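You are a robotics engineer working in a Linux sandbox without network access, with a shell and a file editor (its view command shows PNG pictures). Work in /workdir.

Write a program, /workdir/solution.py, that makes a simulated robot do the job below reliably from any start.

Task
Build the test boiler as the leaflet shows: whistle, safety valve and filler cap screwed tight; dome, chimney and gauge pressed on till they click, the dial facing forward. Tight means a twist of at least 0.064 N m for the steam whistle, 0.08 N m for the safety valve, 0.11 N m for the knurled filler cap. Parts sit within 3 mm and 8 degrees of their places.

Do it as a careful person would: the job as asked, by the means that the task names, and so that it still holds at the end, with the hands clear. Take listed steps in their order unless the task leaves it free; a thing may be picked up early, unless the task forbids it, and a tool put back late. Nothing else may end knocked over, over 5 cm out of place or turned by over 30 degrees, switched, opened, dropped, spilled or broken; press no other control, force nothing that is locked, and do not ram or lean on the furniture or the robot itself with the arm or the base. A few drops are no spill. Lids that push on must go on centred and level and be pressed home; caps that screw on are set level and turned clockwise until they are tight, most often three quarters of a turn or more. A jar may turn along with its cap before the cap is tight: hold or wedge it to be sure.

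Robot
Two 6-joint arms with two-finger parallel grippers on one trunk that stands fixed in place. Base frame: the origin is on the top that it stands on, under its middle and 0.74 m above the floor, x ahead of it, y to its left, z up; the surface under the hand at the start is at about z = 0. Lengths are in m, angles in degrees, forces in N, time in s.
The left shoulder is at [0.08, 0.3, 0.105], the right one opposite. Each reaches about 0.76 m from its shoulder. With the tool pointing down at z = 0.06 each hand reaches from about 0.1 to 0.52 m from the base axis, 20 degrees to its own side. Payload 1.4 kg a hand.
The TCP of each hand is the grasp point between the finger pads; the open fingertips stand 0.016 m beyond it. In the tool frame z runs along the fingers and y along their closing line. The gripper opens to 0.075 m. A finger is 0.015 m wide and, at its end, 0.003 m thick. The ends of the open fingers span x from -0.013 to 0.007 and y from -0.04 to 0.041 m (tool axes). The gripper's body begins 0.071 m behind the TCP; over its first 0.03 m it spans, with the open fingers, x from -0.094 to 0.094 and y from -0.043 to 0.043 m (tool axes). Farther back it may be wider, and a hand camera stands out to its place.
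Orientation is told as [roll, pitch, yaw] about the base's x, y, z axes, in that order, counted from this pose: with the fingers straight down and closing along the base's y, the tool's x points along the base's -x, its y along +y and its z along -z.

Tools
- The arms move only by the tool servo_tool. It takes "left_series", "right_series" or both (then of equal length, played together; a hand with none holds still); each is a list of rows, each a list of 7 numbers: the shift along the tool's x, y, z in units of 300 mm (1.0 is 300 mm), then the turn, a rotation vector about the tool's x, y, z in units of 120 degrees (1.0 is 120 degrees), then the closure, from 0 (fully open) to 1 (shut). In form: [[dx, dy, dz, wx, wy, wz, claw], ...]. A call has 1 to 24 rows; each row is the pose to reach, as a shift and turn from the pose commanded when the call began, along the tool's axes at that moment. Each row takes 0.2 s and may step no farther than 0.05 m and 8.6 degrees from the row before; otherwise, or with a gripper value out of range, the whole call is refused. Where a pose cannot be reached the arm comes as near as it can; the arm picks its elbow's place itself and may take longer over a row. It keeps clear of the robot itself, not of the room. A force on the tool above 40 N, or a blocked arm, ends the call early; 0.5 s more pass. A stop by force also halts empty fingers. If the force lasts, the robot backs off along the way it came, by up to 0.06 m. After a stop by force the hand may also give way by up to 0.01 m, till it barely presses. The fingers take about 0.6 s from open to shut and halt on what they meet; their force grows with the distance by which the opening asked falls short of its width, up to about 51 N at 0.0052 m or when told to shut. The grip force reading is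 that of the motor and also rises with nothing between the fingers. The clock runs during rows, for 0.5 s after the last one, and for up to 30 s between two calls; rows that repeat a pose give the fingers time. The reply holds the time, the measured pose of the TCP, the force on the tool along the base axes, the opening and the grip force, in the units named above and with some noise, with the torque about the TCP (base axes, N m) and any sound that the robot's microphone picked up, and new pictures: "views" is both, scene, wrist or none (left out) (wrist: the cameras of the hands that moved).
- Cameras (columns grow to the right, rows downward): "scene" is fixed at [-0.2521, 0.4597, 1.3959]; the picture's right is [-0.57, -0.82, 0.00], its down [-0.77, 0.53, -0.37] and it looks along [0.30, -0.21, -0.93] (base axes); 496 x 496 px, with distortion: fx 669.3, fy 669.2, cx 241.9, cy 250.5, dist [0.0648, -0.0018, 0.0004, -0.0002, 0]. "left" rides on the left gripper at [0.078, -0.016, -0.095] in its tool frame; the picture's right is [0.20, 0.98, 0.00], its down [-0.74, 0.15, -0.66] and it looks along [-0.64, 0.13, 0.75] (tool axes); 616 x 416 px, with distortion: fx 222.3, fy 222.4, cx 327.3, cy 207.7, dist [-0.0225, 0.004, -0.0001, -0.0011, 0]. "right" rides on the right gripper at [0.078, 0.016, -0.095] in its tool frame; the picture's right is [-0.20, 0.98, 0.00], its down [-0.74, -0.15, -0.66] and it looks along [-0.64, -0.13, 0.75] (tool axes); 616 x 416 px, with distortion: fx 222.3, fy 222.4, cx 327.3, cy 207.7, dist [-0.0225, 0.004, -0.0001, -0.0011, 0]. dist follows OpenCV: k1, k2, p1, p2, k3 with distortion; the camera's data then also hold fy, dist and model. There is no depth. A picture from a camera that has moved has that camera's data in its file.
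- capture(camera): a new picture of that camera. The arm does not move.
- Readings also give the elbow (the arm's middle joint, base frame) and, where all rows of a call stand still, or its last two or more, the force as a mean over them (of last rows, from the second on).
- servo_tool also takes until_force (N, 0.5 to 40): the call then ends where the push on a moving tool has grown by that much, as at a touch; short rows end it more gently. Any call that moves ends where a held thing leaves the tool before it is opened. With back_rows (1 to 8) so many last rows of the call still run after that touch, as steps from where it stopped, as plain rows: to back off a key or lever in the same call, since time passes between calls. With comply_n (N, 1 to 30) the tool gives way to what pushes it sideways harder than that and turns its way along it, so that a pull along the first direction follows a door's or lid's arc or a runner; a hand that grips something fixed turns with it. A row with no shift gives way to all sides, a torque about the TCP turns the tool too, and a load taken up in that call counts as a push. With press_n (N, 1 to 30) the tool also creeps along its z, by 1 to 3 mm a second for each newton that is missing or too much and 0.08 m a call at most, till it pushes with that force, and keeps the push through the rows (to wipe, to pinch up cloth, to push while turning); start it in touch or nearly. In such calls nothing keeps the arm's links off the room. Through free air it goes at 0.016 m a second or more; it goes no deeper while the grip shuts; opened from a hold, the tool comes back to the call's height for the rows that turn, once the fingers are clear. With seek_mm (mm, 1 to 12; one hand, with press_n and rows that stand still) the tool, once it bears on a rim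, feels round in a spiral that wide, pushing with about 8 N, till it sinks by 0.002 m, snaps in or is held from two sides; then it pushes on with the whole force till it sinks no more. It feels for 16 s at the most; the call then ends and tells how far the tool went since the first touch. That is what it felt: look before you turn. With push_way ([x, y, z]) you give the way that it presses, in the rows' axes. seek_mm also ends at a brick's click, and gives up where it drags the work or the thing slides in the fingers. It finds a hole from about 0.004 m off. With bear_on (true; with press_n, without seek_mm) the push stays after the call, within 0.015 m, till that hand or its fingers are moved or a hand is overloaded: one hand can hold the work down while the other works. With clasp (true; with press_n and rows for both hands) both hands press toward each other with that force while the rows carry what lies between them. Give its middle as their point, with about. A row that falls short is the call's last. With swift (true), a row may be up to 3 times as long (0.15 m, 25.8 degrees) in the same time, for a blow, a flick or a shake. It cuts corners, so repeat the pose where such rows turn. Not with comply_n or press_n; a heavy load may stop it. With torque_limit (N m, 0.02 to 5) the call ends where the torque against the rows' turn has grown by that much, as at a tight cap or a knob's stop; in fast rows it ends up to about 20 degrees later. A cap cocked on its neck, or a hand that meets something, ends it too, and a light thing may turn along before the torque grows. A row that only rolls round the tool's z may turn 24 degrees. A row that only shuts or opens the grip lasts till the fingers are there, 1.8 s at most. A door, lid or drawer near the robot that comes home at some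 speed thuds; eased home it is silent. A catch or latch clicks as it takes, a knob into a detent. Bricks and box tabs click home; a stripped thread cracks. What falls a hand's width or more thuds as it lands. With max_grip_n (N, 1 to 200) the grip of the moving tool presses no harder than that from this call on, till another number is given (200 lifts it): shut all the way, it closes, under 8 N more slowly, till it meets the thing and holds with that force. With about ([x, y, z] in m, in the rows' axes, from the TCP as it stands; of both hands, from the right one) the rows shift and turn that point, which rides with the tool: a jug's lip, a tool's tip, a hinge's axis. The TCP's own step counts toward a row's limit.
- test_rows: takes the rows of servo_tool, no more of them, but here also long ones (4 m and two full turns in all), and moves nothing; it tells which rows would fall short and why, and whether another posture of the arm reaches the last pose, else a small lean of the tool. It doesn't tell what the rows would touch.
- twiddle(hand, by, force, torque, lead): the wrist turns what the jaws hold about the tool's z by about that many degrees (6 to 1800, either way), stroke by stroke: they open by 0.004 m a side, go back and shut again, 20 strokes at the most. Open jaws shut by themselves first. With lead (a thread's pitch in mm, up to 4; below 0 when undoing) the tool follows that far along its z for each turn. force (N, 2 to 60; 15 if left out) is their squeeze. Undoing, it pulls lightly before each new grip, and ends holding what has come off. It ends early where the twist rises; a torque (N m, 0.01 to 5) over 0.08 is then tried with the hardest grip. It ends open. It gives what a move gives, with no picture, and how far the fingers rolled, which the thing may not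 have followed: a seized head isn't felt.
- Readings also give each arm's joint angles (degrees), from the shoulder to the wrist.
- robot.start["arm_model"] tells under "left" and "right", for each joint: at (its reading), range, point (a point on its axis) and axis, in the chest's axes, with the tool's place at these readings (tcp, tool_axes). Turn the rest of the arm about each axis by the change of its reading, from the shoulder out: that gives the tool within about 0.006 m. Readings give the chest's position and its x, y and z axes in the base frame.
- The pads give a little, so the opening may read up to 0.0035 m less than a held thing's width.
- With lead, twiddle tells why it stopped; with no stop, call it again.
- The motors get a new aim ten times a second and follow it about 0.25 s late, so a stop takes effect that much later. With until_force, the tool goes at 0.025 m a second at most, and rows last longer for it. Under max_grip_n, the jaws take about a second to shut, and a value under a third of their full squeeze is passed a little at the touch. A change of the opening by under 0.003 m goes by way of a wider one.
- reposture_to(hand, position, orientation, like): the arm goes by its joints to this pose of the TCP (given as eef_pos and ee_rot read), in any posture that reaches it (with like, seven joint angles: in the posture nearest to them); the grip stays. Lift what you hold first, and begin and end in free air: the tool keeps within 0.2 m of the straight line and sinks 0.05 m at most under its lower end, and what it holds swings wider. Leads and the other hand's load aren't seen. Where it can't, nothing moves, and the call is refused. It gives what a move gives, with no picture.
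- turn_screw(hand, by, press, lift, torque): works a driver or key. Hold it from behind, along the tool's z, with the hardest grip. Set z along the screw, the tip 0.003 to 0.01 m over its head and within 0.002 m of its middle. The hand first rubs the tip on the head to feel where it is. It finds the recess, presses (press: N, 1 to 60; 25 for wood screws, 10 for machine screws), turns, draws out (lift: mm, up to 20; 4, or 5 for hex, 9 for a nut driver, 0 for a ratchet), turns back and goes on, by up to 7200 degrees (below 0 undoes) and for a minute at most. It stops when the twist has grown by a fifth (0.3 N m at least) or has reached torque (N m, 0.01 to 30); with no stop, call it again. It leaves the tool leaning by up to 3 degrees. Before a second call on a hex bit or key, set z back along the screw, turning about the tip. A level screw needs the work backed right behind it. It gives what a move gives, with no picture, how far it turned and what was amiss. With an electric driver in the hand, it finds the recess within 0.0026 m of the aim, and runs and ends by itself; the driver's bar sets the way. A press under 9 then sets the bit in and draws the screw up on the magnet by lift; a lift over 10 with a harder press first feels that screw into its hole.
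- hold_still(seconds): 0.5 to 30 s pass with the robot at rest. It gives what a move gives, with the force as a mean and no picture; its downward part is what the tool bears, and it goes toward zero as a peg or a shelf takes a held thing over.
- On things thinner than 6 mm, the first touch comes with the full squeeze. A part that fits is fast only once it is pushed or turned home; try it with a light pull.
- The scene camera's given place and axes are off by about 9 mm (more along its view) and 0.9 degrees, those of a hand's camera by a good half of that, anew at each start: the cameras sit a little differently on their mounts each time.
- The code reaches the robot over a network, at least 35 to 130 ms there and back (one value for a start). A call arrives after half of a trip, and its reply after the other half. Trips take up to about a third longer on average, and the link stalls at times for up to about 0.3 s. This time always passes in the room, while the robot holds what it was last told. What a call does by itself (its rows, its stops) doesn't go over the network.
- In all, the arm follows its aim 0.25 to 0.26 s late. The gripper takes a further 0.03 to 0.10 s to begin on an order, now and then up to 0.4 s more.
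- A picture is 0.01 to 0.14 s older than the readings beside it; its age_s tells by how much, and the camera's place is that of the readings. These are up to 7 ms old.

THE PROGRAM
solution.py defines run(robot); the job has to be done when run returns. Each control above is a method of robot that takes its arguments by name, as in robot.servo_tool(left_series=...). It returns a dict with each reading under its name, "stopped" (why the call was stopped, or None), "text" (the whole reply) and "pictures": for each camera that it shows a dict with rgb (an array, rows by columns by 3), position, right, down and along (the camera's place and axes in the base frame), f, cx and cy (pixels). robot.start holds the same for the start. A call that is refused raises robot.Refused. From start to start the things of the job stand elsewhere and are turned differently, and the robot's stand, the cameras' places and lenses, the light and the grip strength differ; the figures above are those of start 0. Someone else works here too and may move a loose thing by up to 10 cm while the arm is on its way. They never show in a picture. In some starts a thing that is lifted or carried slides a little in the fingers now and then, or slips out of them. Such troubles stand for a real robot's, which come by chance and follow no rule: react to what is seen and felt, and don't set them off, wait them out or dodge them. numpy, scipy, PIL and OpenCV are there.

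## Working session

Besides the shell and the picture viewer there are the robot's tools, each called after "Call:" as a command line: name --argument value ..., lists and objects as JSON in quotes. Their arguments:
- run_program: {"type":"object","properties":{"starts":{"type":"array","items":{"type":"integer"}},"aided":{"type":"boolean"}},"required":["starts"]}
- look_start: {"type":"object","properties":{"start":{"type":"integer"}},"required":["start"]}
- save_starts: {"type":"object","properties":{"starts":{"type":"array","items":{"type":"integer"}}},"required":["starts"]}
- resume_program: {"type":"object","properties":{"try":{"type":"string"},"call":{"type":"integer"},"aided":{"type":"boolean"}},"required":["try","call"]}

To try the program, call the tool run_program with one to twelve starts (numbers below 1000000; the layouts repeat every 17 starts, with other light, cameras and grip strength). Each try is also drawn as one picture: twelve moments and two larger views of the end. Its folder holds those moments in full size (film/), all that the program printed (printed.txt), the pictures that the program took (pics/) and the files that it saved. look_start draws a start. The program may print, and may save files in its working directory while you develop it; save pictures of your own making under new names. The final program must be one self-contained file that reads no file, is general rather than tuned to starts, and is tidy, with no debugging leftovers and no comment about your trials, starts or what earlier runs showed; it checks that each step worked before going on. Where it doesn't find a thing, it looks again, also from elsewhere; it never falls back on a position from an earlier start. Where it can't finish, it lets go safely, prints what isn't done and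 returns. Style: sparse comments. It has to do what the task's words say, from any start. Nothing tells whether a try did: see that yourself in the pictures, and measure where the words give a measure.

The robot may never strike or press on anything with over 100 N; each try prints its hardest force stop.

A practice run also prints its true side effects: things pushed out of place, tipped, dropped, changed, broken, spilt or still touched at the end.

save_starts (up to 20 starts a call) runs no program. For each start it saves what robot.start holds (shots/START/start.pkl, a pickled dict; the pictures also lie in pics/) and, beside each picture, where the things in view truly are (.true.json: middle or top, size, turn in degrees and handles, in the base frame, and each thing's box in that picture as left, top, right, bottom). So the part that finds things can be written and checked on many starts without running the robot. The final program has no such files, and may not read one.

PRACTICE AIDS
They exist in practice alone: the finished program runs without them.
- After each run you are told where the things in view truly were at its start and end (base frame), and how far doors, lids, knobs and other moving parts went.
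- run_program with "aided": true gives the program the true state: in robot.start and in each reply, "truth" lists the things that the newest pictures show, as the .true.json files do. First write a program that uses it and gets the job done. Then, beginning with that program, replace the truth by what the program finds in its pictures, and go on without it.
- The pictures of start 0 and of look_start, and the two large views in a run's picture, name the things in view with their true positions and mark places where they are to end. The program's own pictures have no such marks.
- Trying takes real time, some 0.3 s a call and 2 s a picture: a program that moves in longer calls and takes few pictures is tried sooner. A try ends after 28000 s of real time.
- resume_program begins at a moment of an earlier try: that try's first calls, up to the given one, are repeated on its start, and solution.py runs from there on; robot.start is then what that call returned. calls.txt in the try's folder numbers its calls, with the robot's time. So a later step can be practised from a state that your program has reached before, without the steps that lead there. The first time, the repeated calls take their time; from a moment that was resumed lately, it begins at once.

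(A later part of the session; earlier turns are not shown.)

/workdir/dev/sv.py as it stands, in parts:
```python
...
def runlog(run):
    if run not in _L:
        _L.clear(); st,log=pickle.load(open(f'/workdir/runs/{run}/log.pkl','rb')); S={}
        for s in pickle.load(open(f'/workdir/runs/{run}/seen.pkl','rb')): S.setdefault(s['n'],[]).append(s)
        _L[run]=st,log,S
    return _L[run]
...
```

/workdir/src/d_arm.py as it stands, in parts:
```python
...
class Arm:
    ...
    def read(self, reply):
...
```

```bash
cd /workdir; cat src/e_space.py src/f_parts.py src/i_job.py
```

```text
# ---------------------------------------------------------------- free space

PALM = np.vstack([skin([box('', (-94, 40), (-43, 43), (-71, -130)), box('', (40, 96), (-43, 43), (-78, -130))], 16),
                  skin([cone('', 60, (-160, -290), (-44, 0), sides=8)], 50)])
# The left hand as balls (x, y, z, radius), for keeping clear of the robot itself.
BALLS = np.array([[85, -20, -142, 17], [-34, -5, -177, 33], [-53, 25, -59, 39], [-69, -40, -66, 25], [4, 41, -1, 3],
                  [3, -38, 3, 5], [-4, 52, -62, 14], [-8, -40, -57, 24]]) * MM
MAST = np.array([[.021, 0, 0], [-.072, 0, .3]])
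SELF_MARGIN, WAY_MARGIN = 8 * MM, 16 * MM
SIDESTEPS = [twist(sign * step) for step in np.diag(spread((5, 2, 5), 3))[:5] for sign in (1, -1)]


def gap_to_rod(points, a, b):
    t = np.clip((points - a) @ (b - a) / ((b - a) @ (b - a)), 0, 1)
    return norm(points - a - t[:, None] * (b - a))


class Space:
    """The room that a hand has, at one opening and with what it carries, among the things as they now stand."""

    def __init__(self, arm, gap, load=None, without=(), extra=()):
        self.arm = arm
        self.cloud = np.vstack([skin(finger_solids(gap / MM), 7), PALM])
        if load:
            self.cloud = np.vstack([self.cloud, apply(load.local, load.hull.points[::4])])
        things = [(t.hull, t.pose) for t in arm.world.things.values() if t is not load and t not in without]
        self.blocks = [(hull, inv(T)) for hull, T in things + list(extra)]
        self.balls = BALLS[:, :3] * [1, arm.outward, 1]
        self.rods = [(*MAST, .032), *arm.other.chain.rods(FOLDED)]

    def own_room(self, q):
        chain = self.arm.chain
        balls = apply(chain.forward(q)[0], self.balls)
        return min((gap_to_rod(balls, a, b) - r - BALLS[:, 3]).min() for a, b, r in chain.rods(q)[:2] + self.rods)

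    def room_at(self, T):
        cloud = apply(T, self.cloud)
        room = min(cloud[:, 2].min(), .04)
        for hull, back in self.blocks:
            points = apply(back, cloud)
            near = ((points > hull.bounds[0] - room) & (points < hull.bounds[1] + room)).all(1)
            if near.any():
                room = min(room, hull.distance(points[near]).min())
        return room

    def leg(self, a, b):
        step = between(self.arm.chain.forward(a)[0], self.arm.chain.forward(b)[0])
        count = int(max(norm(step[:3]) / .025, norm(step[3:]) / (6 * DEG), abs(b - a).max() / (6 * DEG))) + 1
        return [a + (b - a) * k / count for k in range(1, count + 1)]

    def passable(self, path, ends):
        """Near its ends a way may be as tight as they are; farther off it must keep the full margin."""
        for q in path:
            T = self.arm.bent(q, np.zeros(6))[0]
            far = [norm(T[:3, 3] - at) for at, _, _ in ends]
            if self.own_room(q) < min(SELF_MARGIN, *(own + .05 * d - MM for d, (_, _, own) in zip(far, ends))):
                return False
            if self.room_at(T) < min(WAY_MARGIN, *(room + .15 * d - MM for d, (_, room, _) in zip(far, ends))):
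                return False
        return True

    def end(self, q):
        T = self.arm.bent(q, np.zeros(6))[0]
        return T[:3, 3], self.room_at(T), self.own_room(q)

    def exit(self, start, q, wanted=20 * MM):
        """Tool poses that lead from a tight place out to free room, straight up if that will do, and the joints there."""
        least, own = min(self.room_at(start), 4 * MM) - MM, min(self.own_room(q), SELF_MARGIN) - MM
        spare = min(SPARE, abs(q[:, None] - self.arm.chain.limits).min() - .3 * DEG)
        queue, seen, best, best_room = [(0., 0, [start], q)], set(), ([start], q), -np.inf
        while queue and len(seen) < 600 and best_room < wanted:
            _, _, path, q = heapq.heappop(queue)
            T = path[-1]
            key = tuple((between(start, T) / spread((3, 1.5, 3), 2)).round())
            if key in seen:
                continue
            seen.add(key)
            room = self.room_at(T)
            q = self.arm.solve(T, q, np.zeros(6), spare) if room > least else None
            if q is None or self.own_room(q) < own:
                continue
            if room > best_room + .5 * MM:
                best, best_room = (path, q), room
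            for k, U in enumerate([above(T, 5 * MM)] + [T @ step for step in SIDESTEPS]):
                aside = norm((U - start)[:2, 3]) + .06 * norm(between(start, U)[3:])
                heapq.heappush(queue, (.3 * aside - U[2, 3] - 2 * room, 20 * len(seen) + k, path + [U], q))
        return best

    def route(self, goal, straight=True):
        """A clear joint path from where the arm is, straight or by way of raised postures."""
        arm, start = self.arm, self.arm.q
        ends, known = [self.end(start), self.end(goal)], {}

        def clear(a, b):
            key = a.tobytes() + b.tobytes()
            if key not in known:
                known[key] = self.passable([a + (b - a) * t for t in fractions(2 * len(self.leg(a, b)))], ends)
            return known[key]

        def raised(t):
            middle = start + (goal - start) * t
            return [np.r_[middle[0], q[1:5], middle[5]] for q in arm.cruising]

        ways = [[]] * straight + [[v] for t in (0, .25, .5, .75, 1) for v in raised(t)]
        ways += [[v, w] for v in raised(0) for w in raised(1)]
        ways.sort(key=lambda way: norm(np.diff([start, *way, goal], axis=0) * [1, 1, 1, .6, .6, .3]).sum())
        for way in ways:
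            legs = list(zip([start, *way], [*way, goal]))
            if all(clear(a, b) for a, b in legs):
                path = [q for a, b in legs for q in self.leg(a, b) + [b]][:-1]
                if arm.allows(path):
                    return path
        raise Trouble(f'the {arm.name} arm finds no way to its goal')


def fractions(count):
    """Even steps from 0 to 1, in an order that meets an obstacle early."""
    return sorted(np.arange(1, count + 1) / count, key=lambda t: (t * count * .618034) % 1)


# ---------------------------------------------------------------- the parts and how to hold them

FINGER_TIP = 16 * MM
ALL_ROUND = range(0, 360, 15)
ANY = np.inf
TURNS = 4


def above(T, height):
    return shift(z=height) @ T


def level(T):
    return shift(*T[:3, 3]) @ turn(z=heading(T))


class Side:
    """A way to close the jaws on a part: their yaw, its width there, and whether they set it upright and turn it."""

    def __init__(self, yaw, width, rights=True, turns=True):
        self.yaw, self.width, self.rights = yaw * DEG, width * MM, rights
        self.play = spread((ANY, .3, ANY), (.4 if rights else ANY, ANY, .4 if turns else ANY))


class Foot:
    """The half size of a part that lies between lips, how far inside them to aim, and the pitch that clears the far one."""

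    def __init__(self, half, leeway, pitch):
        self.half, self.leeway, self.pitch = np.array(half) * MM, np.array(leeway) * MM, pitch


class Part:
    """Where a part belongs, how deep it engages, and the ways to hold it."""

    def __init__(self, name, base, seat, depth, hold, sides, spins, leans=(0, 10, -10, 20, -20, 30), banks=(0,),
                 bite=7, force=200, weight=0., torque=None, pitch=0., clicks=False, foot=None):
        self.name, self.base, self.seat, self.depth = name, base, shift(*np.array(seat) * MM), depth * MM
        self.spins, self.force, self.weight, self.torque, self.clicks = spins, force, weight, torque, clicks
        self.round, self.release = len(spins) > 2, (10 if torque else 7) * MM
        self.tilts = sorted(((lean, bank) for lean in leans for bank in banks), key=norm)
        self.hold, self.bite, self.sides, self.foot = hold, bite * MM, sides, foot
        self.lead, self.thread = pitch * MM / (2 * np.pi), TURNS * pitch * MM
        self.free = 8 * MM - self.thread if torque else 5 * MM

    def contact(self, side, bank):
        return shift(z=self.hold * MM) @ turn(z=side.yaw) @ turn(x=bank * DEG) @ DOWN

    def grasp(self, contact, lean=0):
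        return contact @ turn(y=lean * DEG) @ shift(z=self.bite - FINGER_TIP)


def both(yaw, width, **more):
    return [Side(yaw, width, **more), Side(yaw + 180, width, **more)]


def fitting(name, hold, width, **more):
    sides = [Side(yaw, width, turns=False) for yaw in ALL_ROUND]
    return Part(name, 'barrel', (STUDS[name][0], 0, BUSH_Z - .3), STUD_Z - BUSH_Z + .3, hold, sides, ALL_ROUND, **more)


PARTS = [
    Part('burner', 'firebox', (WORKS_X, 0, PLATE_Z), 4.6, 16, both(90, 54) + both(0, 30), (0, 180), force=25,
         foot=Foot((27, 15), (3, 3), 5)),
    Part('barrel', 'firebox', (WORKS_X, 0, CRADLE_Z), 6.8, 37.2, both(0, 56, rights=False), (0,), (0, 10, -10, 20, -20),
         (0, 10, -10, 18, -18), bite=11, weight=6., foot=Foot((86, 22), (7, 4), 3)),
    fitting('whistle', 24, 12, torque=.064, pitch=1.),
    fitting('valve', 24, 14, torque=.08, pitch=1.25),
    fitting('cap', 14, 22, torque=.11, pitch=1.5, force=40),
    fitting('dome', 13, 29.6, clicks=True),
    fitting('chimney', 22, 21.6, clicks=True),
    Part('gauge', 'firebox', (*POST_AT, COLLAR_Z), 8, 29.1, both(0, 12) + both(90, 31, rights=False), (0,),
         banks=(0, 12, -12, 24, -24, 30, -30), bite=5, clicks=True)]


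class Plan:
    def __init__(self, arm, side, contact, grasp, spin):
        self.arm, self.side, self.contact, self.grasp, self.spin = arm, side, contact, grasp, spin


def ease(space, goals, enough, spare=SPARE):
    """From 0 to 1, how freely the hand stands at all of the goals; 0 if it cannot."""
    worst = 1.
    for goal in goals:
        q = space.arm.posture(goal, spare)
        if q is None:
            return 0.
        limits = space.arm.chain.limits
        worst = min(worst, (space.own_room(q) - SELF_MARGIN) / .02, (space.room_at(goal) - 1.5 * MM) / enough,
                    min(q[5] - limits[5, 0], limits[5, 1] - q[5]) / (25 * DEG))
        if worst < -.2:
            return 0.
    return worst if worst > .1 else .1 * np.exp(10 * (worst - .1))


def opening_for(width):
    return min(width + 18 * MM, FULL_GAP)


def choose(arms, part, thing, seat):
    """The easiest way to take the thing and set it on the seat with one grasp, or None."""
    best, best_value, spaces = None, 0., {}

    def space(arm, gap, *without):
        key = arm.name, gap
        if key not in spaces:
            spaces[key] = Space(arm, gap, without=[thing])
        return spaces[key]

    for lean, bank in part.tilts:
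        worth = 1 / (1 + np.hypot(lean, bank) / 25)
        for arm in arms:
            setting = {}
            for side in part.sides:
                if bank and side.rights:
                    continue
                contact, width = part.contact(side, bank), side.width
                grasp = part.grasp(contact, lean)
                if worth <= best_value:
                    return best
                at = level(thing.pose) @ grasp
                taking = ease(space(arm, opening_for(width)), [at, above(at, 15 * MM)], 8 * MM)
                if taking * worth <= best_value:
                    continue
                for spin in part.spins:
                    goal = seat @ turn(z=spin * DEG) @ grasp
                    key = round(heading(goal) / DEG) % 360 if part.round else (spin, side)
                    if key not in setting:
                        goals = [above(goal, part.depth + 6 * MM), goal]
                        goals += [seat @ turn(z=(spin + t) * DEG) @ part.grasp(contact) for t in (-25, 25) if part.torque]
                        setting[key] = ease(space(arm, width + part.release), goals, 2 * MM if part.name == 'burner' else 6 * MM)
                    straight = 1 - .1 * abs(wrap(heading(goal) - bearing(arm, goal))) - .03 * abs(wrap(heading(at) - bearing(arm, at)))
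                    value = min(taking, setting[key]) * worth * straight
                    if value > best_value:
                        best, best_value = Plan(arm, side, contact, grasp, spin * DEG), value
    return best


def bearing(arm, T):
    return np.arctan2(*(T[:3, 3] - arm.chain.points[0])[1::-1])


# ---------------------------------------------------------------- the job

class Job:
    def __init__(self, robot):
        self.robot, self.world = robot, World()
        self.things, self.works, self.working = self.world.things, [], None
        self.arms = [Arm(robot, self.world, name) for name in ('left', 'right')]
        for arm, other in zip(self.arms, self.arms[::-1]):
            arm.other = other
            arm.calibrate()

    def leave(self, arm):
        """Draws the hand out to free room."""
        for _ in range(4):
            try:
                way = Space(arm, arm.gap, arm.load).exit(arm.pose, arm.q)[0][1:]
                if way:
                    arm.move(*way, free=False)
                if arm.astray:
                    arm.dither(arm.q)
                return
            except Stopped:
                continue
        raise Trouble(f'the {arm.name} hand cannot get clear')

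    def travel(self, arm, q):
        if self.working not in (None, arm):
            self.park()
        self.working = arm
        for straight in (True, False):
            try:
                arm.follow(Space(arm, arm.gap, arm.load).route(q, straight))
                dbg(arm, 'travelled', ((q - arm.q) / DEG).round(1))  #DBG
                return
            except Stopped:
                self.leave(arm)
        raise Trouble(f'the {arm.name} arm is held up on its way')

    def park(self):
        self.leave(self.working)
        self.travel(self.working, FOLDED)

    def survey(self):
        for arm in self.arms:
            for bearing, reach, roll in ((0, .19, 80), (0, .17, 0), (-55, .19, 0)):
                self.travel(arm, arm.posture(arm.stance(bearing * DEG * arm.outward, reach, .15, 0, roll * DEG * arm.outward)))
                arm.look()

    def plan(self, part):
        plan = choose(self.arms, part, self.things[part.name], self.things[part.base].pose @ part.seat)
        if plan is None:
            raise Trouble(f'no arm can take the {part.name} to its place')
        return Step(self, part, plan)
```

```bash
cd /workdir; cat src/h_step.py
```

```text
# ---------------------------------------------------------------- one part, from where it stands to its seat

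# Where to try next after landing on the rim, along the tool's x and y: the camera is least sure along x.
PROBES = np.array([(0, 0), (0, 0), (.8, 0), (-.8, 0), (0, .7), (0, -.7), (1.5, .4), (-1.5, -.4), (0, 1.5), (0, -1.5),
                   (-1.2, .8), (1.2, -.8), (0, 0)]) * MM
SLIDE = spread((2.5, .15, 4), (.3, 4, .5))
SHOVE = spread((8, 8, .3), (.1, .1, 8))


class Step:
    def __init__(self, job, part, plan):
        self.job, self.world, self.part = job, job.world, part
        self.thing, self.base = job.things[part.name], job.things[part.base]
        self.arm, self.grasp, self.contact, self.spin = plan.arm, plan.grasp, plan.contact, plan.spin
        self.side, self.width = plan.side, plan.side.width

    def seat(self):
        return self.base.pose @ self.part.seat @ turn(z=self.spin)

    def target(self, height, aside=(0, 0)):
        """The tool's pose that puts the held thing this high over its seat."""
        tool = above(self.seat(), height) @ inv(self.thing.local)
        return shift(*(level(tool)[:2, :2] @ aside)) @ tool

    def offset(self):
        return between(self.seat(), self.thing.pose)

    def look(self):
        fits = self.arm.look(*self.job.works, self.thing)
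        dbg(self, 'look', fs(fits), 'off', vec(self.offset()), tru(self), 'hand', vec(untwist(self.thing.local @ self.grasp)) if self.arm.load else '')  #DBG
        return fits

    def approach(self, goal, look):
        """Enters a tight place by the way that leads out of it, correcting by sight."""
        arm, start = self.arm, goal()
        way, q = Space(arm, arm.gap, arm.load).exit(start, arm.need(start, arm.posture(start, 1.5 * DEG)))
        self.job.travel(arm, q)
        for stretch in (way[-2:2:-1], way[2::-1]):
            if stretch:
                look()
                arm.move(*(goal() @ inv(start) @ T for T in stretch))

    # ---- taking

    def taking(self):
        return level(self.thing.pose) @ self.grasp

    def sight(self):
        fit, = self.arm.look(self.thing)
        dbg(self, 'sight', fs([fit]), vec(between(self.arm.pose, self.taking())), tru(self))  #DBG
        if not fit.good:
            raise Trouble(f'the {self.part.name} is not where it was')

    def fetch(self):
        arm, thing = self.arm, self.thing
        arm.grip(opening_for(self.width))
        thing.jolt = doubts(SHOVE)
        self.approach(self.taking, self.sight)
        self.sight()
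        if self.part.torque:
            self.orient()
        if arm.miss(self.taking()) > 1.5 * MM:
            arm.settle(self.taking(), 1.5 * MM)
            self.sight()
        arm.grip(0, self.part.force)
        if abs(arm.gap - self.width) > 5 * MM:
            arm.grip(opening_for(self.width))
            raise Trouble(f'the {self.part.name} is not between the fingers')
        self.home = level(thing.pose)
        thing.attach(arm)
        arm.load, arm.held, thing.jolt = thing, arm.gap, None
        thing.loosen(np.where(self.side.play < ANY, spread(3, 2.5), spread(.3, .5)), self.contact)
        self.world.assume(arm, thing, inv(self.grasp) @ self.contact, self.side.play, self.contact)
        fits = arm.look(thing)
        dbg(self, 'held', fs(fits), vec(untwist(thing.local @ self.grasp)), tru(self), 'swell %.3f' % thing.swell.value)  #DBG
        thing.jolt, thing.steady = doubts(SLIDE, self.contact), True
        arm.push = np.array([0, 0, self.part.weight])
        self.job.leave(arm)

    def orient(self):
        before = self.thing.local
        self.arm.orient(self.thing)
        change = inv(self.thing.local) @ before
        self.grasp, self.contact = change @ self.grasp, change @ self.contact
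        self.spin -= heading(change)

    def let_go(self):
        arm, thing = self.arm, self.thing
        if arm.push.any():
            arm.push = np.zeros(3)
            arm.drive([arm.q], free=False)
        thing.attach(self.base)
        thing.loosen(spread(.5, .7))
        thing.jolt, thing.steady, thing.ground = doubts(spread(3, 3)), False, 'wood'
        arm.load = None
        arm.grip(min(self.width + self.part.release, FULL_GAP))

    def put_back(self):
        arm, thing = self.arm, self.thing
        self.job.leave(arm)
        self.approach(lambda: above(self.home, 3 * MM) @ inv(thing.local), lambda: None)
        arm.push = np.zeros(3)
        arm.move(above(self.home, -MM) @ inv(thing.local), pace=.1, free=False)
        thing.attach(None)
        arm.load, thing.steady = None, False
        thing.loosen(spread(2, 2))
        arm.grip(opening_for(self.width))

    def fix(self):
        """Takes in that the part sits in its seat."""
        self.thing.jolt = None
        self.thing.forget(self.part.seat @ turn(z=self.spin), spread((.4, .4, .15), (.1, .1, .2)), self.base)

    # ---- finding the seat

    def align(self, joints, within):
        """Brings the held thing to where these joint angles would have it."""
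        arm = self.arm
        for _ in range(3):
            if arm.miss(arm.bent(joints(), np.zeros(6))[0]) > 3 * MM:
                arm.follow([joints()], free=False)
            arm.dither(joints())
            self.look()
            off = between(self.thing.pose, arm.bent(joints(), np.zeros(6))[0] @ self.thing.local)
            dbg(self, 'align', vec(off))  #DBG
            if norm(off[:2]) < within:
                return

    def dip(self, aside, over, within):
        """Lowers the part on to the seat's rim by the shoulder alone, so that no other joint's friction turns it aside."""
        arm = self.arm

        def joints(height):
            q = arm.need(self.target(self.part.depth, aside))
            T, J = arm.bent(q, arm.slack)
            return q + np.eye(6)[1] * height / (T[2, :3] @ (J[:3, 1] + np.cross(J[3:, 1], self.thing.local[:3, 3])))

        self.align(lambda: joints(over), within)
        fall = joints(-6.5 * MM) - joints(over)
        arm.drive([arm.q + fall * k / 6 for k in range(1, 7)], free=False)
        dbg(self, 'dipped', np.array(aside) / MM, vec(self.offset()), arm.reply[arm.name + '_eef_pos'], arm.heard)  #DBG
        arm.look()  #DBG
        dbg(self, 'true', tru(self))  #DBG
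        return self.offset()[2] - self.part.depth

    def lift(self, height):
        self.arm.move(above(self.arm.pose, height - self.offset()[2]), pace=.2, free=False)

    def sound(self):
        """Stands the part on the rim, beside its seat: the touch tells the depth that one camera cannot."""
        depth = self.part.depth
        for _ in range(2):
            felt = self.dip(np.array([4, 4] if self.part.foot else [0, 4.5]) * MM, 5 * MM, 1.2 * MM)
            self.thing.loosen_depth(self.arm.camera)
            self.world.assume(self.base, self.thing, above(self.part.seat @ turn(z=self.spin), depth - .5 * MM),
                              spread((ANY, ANY, .4), ANY))
            dbg(self, 'sounded', vec(self.offset()), tru(self))  #DBG
            touch = self.arm.q
            self.lift(depth + 4 * MM)
            if abs(felt) < 4 * MM:
                break
        return touch

    def bring(self):
        self.approach(lambda: self.target(self.part.depth + 6 * MM), self.look)
        self.look()

    def sunk(self, touch):
        """How far the held thing is below where it was at these joint angles."""
        return (self.arm.bent(touch, self.arm.slack)[0] @ self.thing.local)[2, 3] - self.thing.pose[2, 3]

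    def enter(self):
        """Lowers the fitting till it sinks farther than where it stood on the top of its stud."""
        self.bring()
        touches = [self.sound()]
        for aside in PROBES:
            self.dip(aside, 3 * MM, .4 * MM)
            dbg(self, 'sunk', np.array([self.sunk(t) for t in touches]) / MM)  #DBG
            if max(map(self.sunk, touches)) > .4 * self.part.free:
                return
            touches.append(self.arm.q)
            self.lift(self.part.depth + 3 * MM)
        raise Trouble(f'the {self.part.name} does not go on its stud')

    # ---- parts that lie in their seats

    def tipped(self, corner, roll, pitch, height, inside):
        """The tool's pose with one corner of the foot lowest, at these fractions of the lips' height and the leeway."""
        foot = self.part.foot
        pivot = shift(*corner * foot.half)
        tilt = pivot @ turn(x=-corner[1] * roll * DEG) @ turn(y=corner[0] * pitch * foot.pitch * DEG) @ inv(pivot)
        return self.seat() @ shift(*(-corner * inside * foot.leeway), height * self.part.depth) @ tilt @ inv(self.thing.local)

    def tip_in(self):
        """Puts a corner in first and slides it to the lips, which then guide the rest."""
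        arm, space = self.arm, Space(self.arm, self.arm.gap, without=[self.thing])
        ways = [(np.array([x, y]), roll) for x in (1, -1) for y in (1, -1) for roll in (10, 7)]
        corner, roll = max(ways, key=lambda way: way[1] * ease(space, [self.tipped(*way, 1, z, 1) for z in (.3, 2.3)], 6 * MM))
        dbg(self, 'corner', corner, roll)  #DBG
        if self.part.weight:
            self.approach(lambda: self.tipped(corner, roll, 1, 2, 1), self.look)
        else:
            arm.move(self.tipped(corner, roll, 1, 1.6, 1), pace=.4, free=False)
        self.look()
        arm.move(*(self.tipped(corner, roll, 1, z, 1) for z in (1.3, .4)), pace=.1, free=False)
        dbg(self, 'corner in', vec(self.offset()))  #DBG
        arm.move(*(self.tipped(corner, roll, pitch, .4, (-1, 1)) for pitch in (1, 0)), pace=.07, free=False)
        dbg(self, 'edge in', vec(self.offset()))  #DBG
        arm.move(self.tipped(corner, roll, 0, .4, (0, -.8)), pace=.07, free=False)
        dbg(self, 'side', vec(self.offset()))  #DBG
        arm.push[:2] = self.part.weight / 2 * corner[1] * self.seat()[:2, 1]
        arm.move(*(self.tipped(corner, 0, 0, z, (0, -.4)) for z in (.3, -.15)), pace=.1, free=False)
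        dbg(self, 'level', vec(self.offset()))  #DBG
        arm.push[:2] = 0
        arm.move(self.target(-1.5 * MM), pace=.1, free=False)

    def lies_home(self):
        off = self.offset()
        return (abs(off[:2]) < self.part.foot.leeway + 2 * MM).all() and \
            off[2] + abs(off[[4, 3]]) @ self.part.foot.half < .65 * self.part.depth

    def lay(self):
        for _ in range(4):
            if not self.part.weight:
                self.bring()
                self.sound()
            self.tip_in()
            self.look()
            if self.lies_home():
                break
            self.lift(self.part.depth + 6 * MM)
        self.let_go()
        self.job.leave(self.arm)
        self.fix()
        self.thing.jolt = doubts(spread(3, 4))
        fit = self.look()[-1]
        if not fit.good or fit.jolted and not self.lies_home():
            raise Trouble(f'the {self.part.name} does not lie in its seat')
        self.thing.jolt = None

    # ---- fittings

    def astride(self, yaw, height):
        """The tool's pose around the fitting as it stands on its stud."""
        return self.base.pose @ self.part.seat @ shift(z=height) @ turn(z=yaw) @ self.grasp

    def arc(self, start, end, height):
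        return [self.astride(yaw, height) for yaw in np.linspace(start, end, int(abs(end - start) / (7.5 * DEG)) + 2)[1:]]

    def sweep(self):
        """The ends of the widest stroke that the hand has room for."""
        space = Space(self.arm, self.width + self.part.release, without=[self.thing])
        ends = [self.spin, self.spin]
        for _ in range(12):
            for k, step in enumerate((-10 * DEG, 10 * DEG)):
                goals = [self.astride(ends[k] + 1.5 * step, height) for height in (0, 5 * MM)]
                if ends[1] - ends[0] < 155 * DEG and ease(space, goals, MM, 2 * DEG) > .04:
                    ends[k] += step
        return ends

    def stroke(self, angle):
        """Turns the fitting clockwise about its stud and tells the twist that is left at the end."""
        axis, start = self.base.pose @ self.part.seat, self.arm.pose
        turns = np.linspace(0, -angle, int(angle / (7.5 * DEG)) + 2)[1:]
        self.arm.move(*(axis @ shift(z=t * self.part.lead) @ turn(z=t) @ inv(axis) @ start for t in turns), pace=1.3, free=False)
        return self.arm.moment[2]

    def screw(self):
        """Turns stroke by stroke, till the fingers have twice slipped on it with ample twist."""
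        arm, thing = self.arm, self.thing
        self.enter()
        arm.move(self.target(self.part.thread - 1.5 * MM), pace=.06, free=False)
        if self.grasp[2, 2] > -.995:
            self.let_go()
        self.grasp = self.part.grasp(self.contact)
        (low, high), yaw, turned, twists, firm = self.sweep(), self.spin, 0., [], 0
        dbg(self, 'sweep', round(low / DEG), round(yaw / DEG), round(high / DEG))  #DBG
        while firm < 2:
            if turned > 7 * 2 * np.pi:
                raise Trouble(f'the {self.part.name} does not come tight')
            height = max(self.part.thread - turned * self.part.lead, 0)
            if not arm.load:
                thing.local = self.part.seat @ shift(z=height)
                wanted = 0 if firm else TURNS * 2 * np.pi - turned
                start, yaw = yaw, min(low + max(wanted, 0) + 45 * DEG, high)
                arm.move(*self.arc(start, yaw, height), pace=1.3)
                if len(twists) in (0, 1, 2, 5):
                    fits = arm.look(*self.job.works)
                    dbg(self, 'back', fs(fits), vec(between(arm.pose, self.astride(yaw, height))), tru(self))  #DBG
                arm.settle(self.astride(yaw, height), 2 * MM)
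                arm.grip(0, self.part.force)
                if abs(arm.gap - self.width) > 5 * MM:
                    raise Trouble(f'the {self.part.name} has come off its stud')
            twists.append(self.stroke(yaw - low))
            turned, yaw = turned + yaw - low, low
            firm = firm + 1 if twists[-1] - min(np.median(twists[:5]), .08) > 1.35 * self.part.torque else 0
            dbg(self, 'stroke', round(turned / DEG), arm.moment, ((arm.aim - arm.q) / DEG).round(2)[5], firm, extra(arm.reply))  #DBG
            self.let_go() if arm.load else arm.grip(self.width + self.part.release)
        self.fix()
        self.job.leave(arm)

    def press(self):
        """Pushes ever harder till the part clicks."""
        arm, arm.heard = self.arm, ''
        self.enter()
        for lead in np.arange(2, 16, 2) * MM:
            if 'snap' in arm.heard or 'click' in arm.heard:
                self.let_go()
                self.fix()
                self.job.leave(arm)
                return
            arm.move(self.target(-lead), pace=.06, free=False)
            dbg(self, 'press', vec(self.offset()), arm.moment, arm.heard)  #DBG
        raise Trouble(f'the {self.part.name} does not click')

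    def carry_out(self):
        self.fetch()
        save(self.arm.robot, (self.job, self), self.thing.name + '_held')  #DBG
        if self.part.torque:
            self.screw()
        elif self.part.clicks:
            self.press()
        else:
            self.lay()
        if self.part.name == 'barrel':
            self.job.works.append(self.thing)
        self.look()  #DBG
        truly(self.arm.robot, self.thing.name, self.base.name)  #DBG
        save(self.arm.robot, (self.job, self), self.thing.name + '_done')  #DBG
```

```bash
cd /workdir; cat dev/harness.py dev/x12.py dev/dry.py dev/ck.py dev/off.py dev/sv.py dev/sfit.py dev/d.sh; ls runs; df -h . | tail -1
```

```text
# ---- dev harness
import pickle, time, sys
np.set_printoptions(suppress=True,linewidth=200,precision=2)
NAMES={'ceramic burner':'burner','copper boiler barrel':'barrel','steam whistle':'whistle','safety valve':'valve','knurled filler cap':'cap','brass steam dome':'dome','black chimney':'chimney','pressure gauge':'gauge','boiler firebox':'firebox','boiler leaflet':'leaflet'}
def vec(v): return (np.asarray(v)/spread(1,1)).round(2)
def slim(r,dt):
    r=dict(r,real=dt)
    if r.get('pictures'): r['pictures']={k:dict(p,rgb=cv2.imencode('.jpg',p['rgb'],[cv2.IMWRITE_JPEG_QUALITY,97,cv2.IMWRITE_JPEG_SAMPLING_FACTOR,cv2.IMWRITE_JPEG_SAMPLING_FACTOR_444])[1]) for k,p in r['pictures'].items()}
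    return r
def fat(r):
    if r.get('pictures'): r=dict(r,pictures={k:dict(p,rgb=cv2.imdecode(p['rgb'],1) if p['rgb'].ndim<3 else p['rgb']) for k,p in r['pictures'].items()})
    return r
class Spy:
    def __init__(s,robot):
        s.robot=robot; s.start=robot.start; s.Refused=robot.Refused; s.n=0; s.log=[]; s.truth={}; s.note(robot.start); s.tag=''
    def note(s,r):
        for t in r.get('truth') or []:
            s.truth[NAMES.get(t['name'],t['name'])]=t
    def __getattr__(s,k):
        if k.startswith('__'): raise AttributeError(k)
        f=getattr(s.robot,k)
        def call(**kw):
            t0=time.time(); r=f(**kw); s.n+=1; s.note(r); s.log.append((k,kw,slim(r,time.time()-t0),s.tag)); return r
        return call
    def true(s,name):
        t=s.truth[name]; return shift(*t['centre'][:2],t['foot_top_z'][0])@turn(z=t['yaw']*DEG)
    def dump(s): pickle.dump((s.start,s.log),open('log.pkl','wb')); pickle.dump(SEEN,open('seen.pkl','wb'))
def overlay(arm,name=None,s=3,crop=None,gamma=.7):
    pic=arm.picture; view=inv(arm.camera.pose); items=[(t.shape,view@t.pose) for t in arm.world.things.values()]+[(arm.fingers(),inv(arm.camera.local))]
    im=cv2.resize((255*(pic.rgb[...,::-1]/255.)**gamma).astype(np.uint8),None,fx=s,fy=s,interpolation=cv2.INTER_CUBIC)
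    for k,(m,T) in enumerate(items):
        o=Outline(pic,m,T,items[:k]+items[k+1:])
        for p in ((o.pixels[::2]+.5)*s-.5).round().astype(int): im[p[1]:p[1]+1+(s>3),p[0]:p[0]+1+(s>3)]=(0,255,0)
    if crop: im=im[crop[2]*s:crop[3]*s,crop[0]*s:crop[1]*s]
    if name: cv2.imwrite(name+'.png',im)
    return im
def fs(fits): return ' '.join('[%.2f n%d s%.1f%s]'%(f.score,f.count,getattr(f,'surprise',-1),(' g%.2f'%f.gain if hasattr(f,'gain') else '')+(' JOLT' if f.jolted else '')+('' if f.good else ' BAD')) for f in fits)
class _P(pickle.Pickler):
    def persistent_id(s,o): return 'spy' if isinstance(o,Spy) else None
class _U(pickle.Unpickler):
    def persistent_load(s,k): return s.spy
def _classes():
    import types
    m=sys.modules.setdefault('solmod',types.ModuleType('solmod'))
    for k,v in list(globals().items()):
        if isinstance(v,type) and v.__module__ in (globals().get('__name__'),'builtins','solmod') and v.__name__==k and k not in ('Spy','_P','_U','Fake','Rb','P','Playback'):
            v.__module__='solmod'; setattr(m,k,v)
def save(spy,state,name):
    flush()
    try: _classes(); _P(open(name+'.ck','wb')).dump((state,spy.n,spy.truth)); LINES.append('checkpoint %s call %d'%(name,spy.n))
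    except Exception as e: LINES.append('no checkpoint %r'%e)
def load(spy,path):
    _classes(); u=_U(open(path,'rb')); u.spy=spy; state,spy.n,spy.truth=u.load(); return state
LINES=[]
def dbg(who,*a):
    arm=who if isinstance(who,Arm) else getattr(who,'arm',None)
    head='n%d t%.0f %s g%.1f F%s'%(arm.robot.n,arm.reply['time_s'],arm.name[0],arm.gap/MM,arm.force.round().astype(int)) if arm else ''
    LINES.append(' '.join(map(str,(head,)+a)))
    if arm: arm.robot.tag=a[0]
def flush(): open('dbg.txt','w').write('\n'.join(LINES)+'\n')
def truly(rb,*ns): dbg(None,'TRUE',*['%s %s yaw %s tilt %s z %s |'%(n,rb.truth[n]['centre'],rb.truth[n]['yaw'],rb.truth[n]['tilt'],rb.truth[n]['foot_top_z']) for n in ns])
def aided_things(rb,job):
    w=job.world
    for n in SOLIDS:
        if n in rb.truth: w.things[n]=Thing(w,n,rb.true(n),spread((3,3,.2),(.05,.05,2)),ground='table' if n in('firebox','leaflet') else 'tray')
    job.works=[w.things['firebox']]
def aided_job(robot):
    rb=Spy(robot); job=Job(rb); aided_things(rb,job)
    return rb,job
def tru(s):
    rb=s.arm.robot; t=rb.truth.get(s.thing.name); b=rb.truth.get('firebox')
    if not t or not b: return ''
    B=shift(*b['centre'][:2],0)@turn(z=b['yaw']*DEG); seat=B@(PARTS[1].seat if s.part.base=='barrel' else EYE)@s.part.seat@turn(z=s.spin); mid=s.thing.shape.bounds.mean(0)
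    est=apply(s.thing.pose,mid)
    if norm(est-apply(seat,mid))<.06: est=apply(seat@inv(s.seat()),est)
    return 'err%s tilt%d'%(((est-t['centre'])/MM).round(1),t['tilt'])
def extra(r):
    return [l for l in r['text'].split('\n') if not l.startswith(('left_','right_','chest','time_s','left joints','right joints','head pan','stops so far'))]
VIEWS=[]
_spot=World.spot
def _spy_spot(self,picture,camera,thing,extras=(),**kw):
    fit=_spot(self,picture,camera,thing,extras,**kw); view=inv(camera.pose)
    VIEWS.append(dict(pic=picture,name=thing.name,T=fit.T,Tf=view@thing.pose,cam=camera.pose,ground=thing.ground,score=fit.score,n=camera.parent.robot.n if camera.parent else 0,held=isinstance(thing.parent,Arm),
        others=[(t.shape,view@t.pose) for t in self.things.values() if t is not thing]+list(extras)))
    return fit
SEEN=[]
def _rec_spot(self,picture,camera,thing,extras=()):
    fit=_spot(self,picture,camera,thing,extras); view=inv(camera.pose); a=camera.parent
    if a is not None and hasattr(a.robot,'n'):
        SEEN.append(dict(n=a.robot.n,arm=a.name,name=thing.name,T=fit.T,score=fit.score,cam=camera.pose,local=camera.local,gap=a.gap,q=a.q,slack=a.slack,ground=thing.ground,swell=thing.swell.value,
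            held=isinstance(thing.parent,Arm),poses={t.name:view@t.pose for t in self.things.values()},parents={t.name:t.parent and t.parent.name for t in self.things.values()}))
    return fit
World.spot=_rec_spot
#END HARNESS
def run(robot):
    t0=time.time(); rb=Spy(robot); job=Job(rb)
    try:
        job.survey(); aided_things(rb,job); save(rb,(job,None),'surveyed')
        for part in PARTS:
            s=None
            try:
                s=job.plan(part); dbg(s,'PLAN',part.name,vec(untwist(s.grasp)),s.spin/DEG,'real %.0f'%(time.time()-t0))
                s.carry_out()
            except Trouble as e:
                print('trouble',e); dbg(None,'TROUBLE',e)
                if s:
                    a=s.arm; a.look(); rb.capture(camera='scene'); truly(rb,part.name,'firebox')
                    if a.load and a.gap<a.held-5*MM: a.load=None; a.push=np.zeros(3); s.thing.forget(shift(5,5,0),spread(1,1))
                    if a.load: s.put_back()
                    job.leave(a)
                if part.name=='barrel': break
        job.park()
    except Trouble as e: print('trouble',e)
    finally: rb.dump(); flush(); print('real %.0f cpu %.0f'%(time.time()-t0,time.process_time()))
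# ideal robot stub: checks the built program for reach and python errors (no real pictures)
import sys,pickle,copy,os,json,types,numpy as np
exec(open('/workdir/solution.py').read())
CUR={}
_init=Step.__init__
def _i(s,*a,**k): _init(s,*a,**k); CUR.update(step=s,strokes=0)
Step.__init__=_i
World.spot=lambda s,*a,**k: types.SimpleNamespace(score=.5,count=100,surprise=1,jolted=False,good=True)
Arm.orient=lambda s,t:t.spin(.3)
_stroke=Step.stroke
def _s(s,a):
    _stroke(s,a); CUR['strokes']+=a; return .4 if CUR['strokes']>1440*DEG else .05
Step.stroke=_s
_lg=Step.let_go
def _l(s):
    s.arm.push=np.array([0,0,s.part.weight]); s.arm.move(s.target(0),free=False); _lg(s)
Step.let_go=_l
_dip=Step.dip
def _d(s,aside,*a):
    _dip(s,aside,*a)
    if aside[1]>.003: s.arm.move(s.target(s.part.depth-.0005,aside),free=False); return 0.
    s.arm.move(s.target(s.part.depth-.004,aside),free=False); return -.004
Step.dip=_d
Arm.strain=lambda s,q:np.zeros(6)
save=lambda *a:None
class Rb:
    Refused=Exception
    def __init__(s,i):
        d='/workdir/shots/%s/'%i; s.start=pickle.load(open(d+'start.pkl','rb')); T={}
        for f in('scene','left','right'):
            for t in json.load(open(d+'pics/000_%s.true.json'%f))['things']: T[t['name']]=t
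        s.start['truth']=list(T.values()); s.r=copy.deepcopy(s.start); del s.r['pictures']; s.k={h:Chain(s.start,h) for h in('left','right')}
        s.aim={h:np.array(s.r[h+'_joint angles'])[s.k[h].real]*DEG for h in s.k}; s.q=copy.deepcopy(s.aim); s.pics=0
    def servo_tool(s,**kw):
        for h,k in s.k.items():
            if h+'_series' in kw:
                T=k.forward(s.aim[h])[0]; assert len(kw[h+'_series'])<=24
                for row in kw[h+'_series']:
                    q=k.inverse(T@twist(np.array(row[:6])*spread(300,120)),s.aim[h]); assert q is not None; s.aim[h]=q; s.q[h]=np.clip(s.q[h],q-DRAG,q+DRAG)
                T=k.forward(s.q[h])[0]; r=s.r; r[h+'_eef_pos']=T[:3,3].round(4); r[h+'_ee_rot']=Rotation.from_matrix((T@DOWN)[:3,:3]).as_euler('xyz',degrees=True).round(1)
                q=np.zeros(7); q[k.real]=(s.q[h]/DEG).round(1); r[h+'_joint angles']=q; r[h+'_finger_gap']=.075*(1-row[6]) if row[6]<1 else CUR['step'].width-MM
                r['time_s']+=.5+.2*len(kw[h+'_series']); r['text']='heard: snap'; r['stopped']=None
        return dict(s.r)
    def capture(s,camera):
        if camera=='scene': return {}
        p=dict(s.start['pictures'][camera]); p['rgb']=p['rgb']*0; s.pics+=1; return dict(pictures={camera:p})
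    def test_rows(s,**kw): return dict(text='ok')
os.chdir('/tmp')
for i in sys.argv[1:]:
    LINES.clear(); rb=Rb(i); run(rb); print(i,'dry ok t%.0f pics %d'%(rb.r['time_s'],rb.pics),[l.split(' F')[1].split('] ',1)[1] for l in LINES if 'corner [' in l or 'sweep' in l],'|',[l for l in LINES if 'PLAN' in l][-1][:60])
# replays a log from a checkpoint: for job,step,arm,n in go(run,name): (arm.picture is the picture of call n)
exec(open('/workdir/dev/sfit.py').read())
def go(run,name,last=9999):
    st,log=pickle.load(open(f'/workdir/runs/{run}/log.pkl','rb')); rb=Spy(Fake(st)); job,step=load(rb,f'/workdir/runs/{run}/{name}.ck')
    for k in range(rb.n,min(last,len(log))):
        call,kw,r,tag=log[k]; rb.note(r); rb.n=k+1
        if call=='capture':
            a=[a for a in job.arms if a.name==kw['camera']][0]; a.picture=Picture(fat(r)['pictures'][a.name]); a.picture.hidden[305:]=True
            a.extras=[(a.fingers(),inv(a.camera.local))]; yield job,step,a,k+1
        elif call=='servo_tool':
            a=job.arms[0 if 'left_series' in kw else 1]; q=a.q; a.read(r); a.slack=np.clip(a.slack+(a.q-q)/BACKLASH,-1,1)
exec(open('/workdir/dev/t1.py').read().split("if __name__")[0])
import json
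def offline(i):
    d='/workdir/shots/%s/'%i; st=pickle.load(open(d+'start.pkl','rb')); T={}
    for f in('scene','left','right'):
        for t in json.load(open(d+'pics/000_%s.true.json'%f))['things']: T[t['name']]=t
    st['truth']=list(T.values()); return aided_job(Fake(st))
# seen viewer: pictures of a run with the filter's poses as recorded in seen.pkl
exec(open('/workdir/dev/sfit.py').read())
_L={}
def runlog(run):
    if run not in _L:
        _L.clear(); st,log=pickle.load(open(f'/workdir/runs/{run}/log.pkl','rb')); S={}
        for s in pickle.load(open(f'/workdir/runs/{run}/seen.pkl','rb')): S.setdefault(s['n'],[]).append(s)
        _L[run]=st,log,S
    return _L[run]
def picture(run,n):
    st,log,S=runlog(run); k,kw,r,tag=log[n-1]; p=Picture(fat(r)['pictures'][kw['camera']]); p.hidden[305:]=kw['camera']!='scene'; return p
def show(run,n,s=3,crop=(0,616,0,310),dots=True,gamma=.7):
    st,log,S=runlog(run); pic=picture(run,n)
    im=cv2.resize((255*(pic.rgb[...,::-1]/255.)**gamma).astype(np.uint8),None,fx=s,fy=s,interpolation=cv2.INTER_CUBIC)
    if dots and n in S:
        v=S[n][-1]; items=[(SHAPES[k],T) for k,T in v['poses'].items()]+[(Shape(finger_solids(v['gap']/MM)),inv(v['local']))]
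        fit={w['name']:w['T'] for w in S[n]}
        for k,(name,(m,T)) in enumerate(zip(list(v['poses'])+['f'],items)):
            o=Outline(pic,m,fit.get(name,T),items[:k]+items[k+1:])
            for p in ((o.pixels[::2]+.5)*s-.5).round().astype(int): im[p[1]:p[1]+1+(s>3),p[0]:p[0]+1+(s>3)]=(0,255,0)
    return im[crop[2]*s:crop[3]*s,crop[0]*s:crop[1]*s]
exec(open('/workdir/dev/an.py').read())
class P(dict):
    __getattr__=dict.__getitem__
def sfit(build,p0,views,free=None,widths=(2,1.5,1,.8,.7,.7),sd=2.):
    """views: dict(pic,T,ground,others,[prior sd6],[arg]); pose per view free"""
    p=dict(p0); free=list(p0 if free is None else free); nf=len(free)
    for width in widths:
        terms=[]; cache={}
        for v in views:
            a=v.get('arg',())
            if a not in cache:
                m=Shape(build(P(p),*a)); cache[a]=m,[(Shape(build(P({**p,k:p[k]+1e-3}),*a),m.counts).points-m.points)/1e-3 for k in free]
            m,dX=cache[a]; v['shape']=m; v.setdefault('T0',v['T'])
            o=Outline(v['pic'],m,v['T'],v.get('others',()),v['ground']); at,w=o.peaks(int(2*width+2))
            Js=np.stack([((v['pic'].project(apply(v['T'],o.points+d[o.index]*1e-2))-o.pixels)*o.across).sum(1)/1e-2 for d in dX],1)
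            terms.append((at,w,np.c_[Js,np.einsum('nij,ni->nj',o.flow(),o.across)]))
        N=nf+6*len(views); x=np.zeros(N)
        pw=np.concatenate([[1/sd**2]*nf]+[1/v.get('prior',spread(10,3))**2 for v in views]); x0=np.concatenate([[p[k]-p0[k] for k in free]]+[between(v['T0'],v['T']) for v in views])
        for it in range(5):
            H=np.diag(pw); b=-pw*x0
            for j,(at,w,J) in enumerate(terms):
                ix=np.r_[:nf,nf+6*j:nf+6*j+6]; r,hit=pull(at,w,J@x[ix],width); k=hit/(hit+.15)*.3/min(width,2)**2
                H[np.ix_(ix,ix)]+=J.T@(J*k[:,None]); b[ix]+=J.T@(k*r); views[j]['score']=hit.mean()
            x=np.linalg.solve(H,b)
        for j,k in enumerate(free): p[k]+=x[j]
        for j,v in enumerate(views): v['T']=v['T']@twist(x[nf+6*j:nf+6*j+6])
    err=np.sqrt(np.diag(np.linalg.inv(H))[:nf])
    print(', '.join('%s=%.2f'%(k,p[k])+('(%.1f)'%e if e>.25 else '') for k,e in zip(free,err))); print('scores',np.array([v['score'] for v in views]))
    return p
def draw(v,s=4,pad=10,gamma=.7,dots=True):
    pic=v['pic']; o=Outline(pic,v['shape'],v['T'],v.get('others',()),v['ground'])
    im=cv2.resize((255*(pic.rgb[...,::-1]/255.)**gamma).astype(np.uint8),None,fx=s,fy=s,interpolation=cv2.INTER_CUBIC)
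    if dots:
        for p in ((o.pixels[::2]+.5)*s-.5).round().astype(int): im[p[1]:p[1]+2,p[0]:p[0]+2]=(0,255,0)
    lo=np.maximum(o.pixels.min(0)-pad,0).astype(int)*s; hi=(o.pixels.max(0)+pad).astype(int)*s
    return im[lo[1]:hi[1],lo[0]:hi[0]]
def replay(run,fn,state=None):
    """feeds a log's readings and pictures to a fresh filter; fn(arm,k,tag,world,truth) at each picture"""
    st,log=pickle.load(open(f'/workdir/runs/{run}/log.pkl','rb')); rb,w,arms=state or setup(Fake(st))
    for k,(name,kw,r,tag) in enumerate(log):
        rb.note(r)
        if name=='capture':
            a=arms[kw['camera']]; a.picture=Picture(r['pictures'][a.name]); a.picture.hidden[305:]=True; fn(a,k+1,tag,w,rb)
        elif 'left_ee_rot' in r:
            for a in arms.values():
                q=a.q; a.read(r); a.slack=np.clip(a.slack+(a.q-q)/BACKLASH,-1,1)
    return w,arms
exec(open('/workdir/dev/xlib.py').read())
#!/bin/bash
# d.sh RUN FROM_PATTERN TO_PATTERN [exclude]
sed -e 's/  */ /g; s/\[ /[/g' /workdir/runs/$1/dbg.txt | sed -n "/$2/,/$3/p" | grep -v -E "${4:-travelled|align|checkpoint}" | cut -c1-${W:-175}
002_start5
004_start0
005_start0
006_start0
007_start0
008_start0
009_start0
010_start0
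011_start0
012_start0
013_start0
013_start5
014_start5
015_start5
016_start0
017_start0
018_start17
019_start0
020_start0
020_start5
021_start0
022_start0
023_start0
024_start0
024_start5
025_start0
025_start11
025_start13
025_start2
025_start5
025_start8
026_start34
026_start35
026_start37
026_start39
026_start41
026_start44
026_start48
026_start50
027_start34
027_start44
029_start34
029_start44
030_start52
030_start54
030_start55
030_start56
030_start57
030_start58
030_start60
030_start61
/dev/vda        252G  8.2G   74G  10% /
```

```bash
cd /workdir; export OMP_NUM_THREADS=1; cat > /tmp/a.py <<'E'
exec(open('/workdir/dev/sv.py').read())
st,log,S=runlog('030_start60')
for k,(c,kw,r,tag) in enumerate(log):
    if r.get('truth') and k>600:
        for t in r['truth']: print({a:b for a,b in t.items() if a!='box'})
        break
print(len(S)); import collections
print(collections.Counter((v['name'],v['held']) for s in S.values() for v in s))
E
python3 /tmp/a.py; cat dev/t1.py | head -20; cat dev/an.py
```

```text
{'name': 'ceramic burner', 'centre': [0.185, 0.205, 0.02], 'size': [0.054, 0.03, 0.016], 'yaw': 90.0, 'tilt': 0, 'foot_top_z': [0.012, 0.028]}
{'name': 'copper boiler barrel', 'centre': [0.185, 0.205, 0.074], 'size': [0.21, 0.057, 0.076], 'yaw': -90.0, 'tilt': 0, 'foot_top_z': [0.036, 0.112]}
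{'name': 'steam whistle', 'centre': [0.185, 0.249, 0.123], 'size': [0.014, 0.016, 0.039], 'yaw': 0.0, 'tilt': 0, 'foot_top_z': [0.103, 0.142]}
{'name': 'safety valve', 'centre': [0.185, 0.161, 0.119], 'size': [0.016, 0.018, 0.032], 'yaw': -75.0, 'tilt': 0, 'foot_top_z': [0.103, 0.135]}
{'name': 'knurled filler cap', 'centre': [0.184, 0.119, 0.113], 'size': [0.022, 0.022, 0.019], 'yaw': -146.0, 'tilt': 0, 'foot_top_z': [0.103, 0.122]}
{'name': 'brass steam dome', 'centre': [0.185, 0.205, 0.117], 'size': [0.03, 0.03, 0.028], 'yaw': -75.0, 'tilt': 0, 'foot_top_z': [0.103, 0.131]}
{'name': 'black chimney', 'centre': [0.185, 0.291, 0.139], 'size': [0.028, 0.028, 0.072], 'yaw': 0.0, 'tilt': 0, 'foot_top_z': [0.103, 0.175]}
{'name': 'pressure gauge', 'centre': [0.155, 0.076, 0.086], 'size': [0.032, 0.018, 0.045], 'yaw': -90.0, 'tilt': 1, 'foot_top_z': [0.064, 0.109]}
{'name': 'boiler firebox', 'centre': [0.185, 0.195, 0.03], 'size': [0.27, 0.104, 0.06], 'yaw': -90.0, 'tilt': 0, 'foot_top_z': [0.0, 0.06]}
{'name': 'shallow white tray', 'centre': [0.175, -0.114, 0.007], 'size': [0.22, 0.17, 0.013], 'yaw': -88.0, 'tilt': 0, 'foot_top_z': [0.0, 0.013]}
{'name': 'boiler leaflet', 'centre': [0.413, 0.177, 0.133], 'size': [0.42, 0.193, 0.265], 'yaw': -99.0, 'tilt': 0, 'foot_top_z': [0.0, 0.265]}
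{'name': 'shallow cream tray', 'centre': [0.175, 0.495, 0.007], 'size': [0.27, 0.17, 0.013], 'yaw': -90.0, 'tilt': 0, 'foot_top_z': [0.0, 0.013]}
147
Counter({('firebox', False): 109, ('barrel', False): 103, ('gauge', True): 39, ('chimney', True): 21, ('cap', True): 9, ('dome', True): 8, ('burner', True): 6, ('whistle', True): 6, ('burner', False): 5, ('barrel', True): 5, ('whistle', False): 5, ('valve', False): 5, ('valve', True): 5, ('cap', False): 5, ('chimney', False): 5, ('dome', False): 4, ('gauge', False): 3, ('fingers', True): 2})
import sys; exec(''.join(open(f).read() for f in sorted(__import__('glob').glob('/workdir/src/[a-z]_*.py')))+open('/workdir/dev/harness.py').read())
sys.path.insert(0,'/workdir/dev'); from mont import *
class Fake:
    Refused=Exception
    def __init__(s,st): s.start=st
if __name__=='__main__':
  _,fp=pickle.load(open('/workdir/dev/fing_fit.pkl','rb'))
  for i in range(0,12):
    rb=Fake(pickle.load(open(f'/workdir/shots/{i}/start.pkl','rb'))); w=World()
    for h in('left','right'):
        t=time.time(); a=Arm(rb,w,h); f=a.calibrate(); print(i,h,fs([f]),vec(between(a.camera.local,inv(fp[i,h]['T']))),vec(np.sqrt(np.diag(w.cov)[a.camera.slot])),round(time.time()-t,2))
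exec(open('/workdir/dev/t1.py').read().split("if __name__")[0])
def joints(run,h,first=0,last=999,aim0=None):
    st,log=pickle.load(open(f'/workdir/runs/{run}/log.pkl','rb')); w=World(); a=Arm(Fake(st),w,h); T=a.chain.forward(a.q)[0]; aim=a.q; out=[]
    for k,(name,kw,r,tag) in enumerate(log):
        if name in('capture','test_rows'): continue
        q0=a.q; a.read(r); prev=aim
        if h+'_series' in kw:
            T=T@twist(np.array(kw[h+'_series'][-1][:6])*spread(300,120)); aim=a.chain.inverse(T,a.q,-.1)
        if first<=k+1<=last: print(k+1,name[:5],'%.1f'%r['time_s'],len(kw.get(h+'_series',[])),'dq',(a.q-q0)/DEG,'lag',(aim-a.q)/DEG)
        out.append((a.q,aim))
    return out
```

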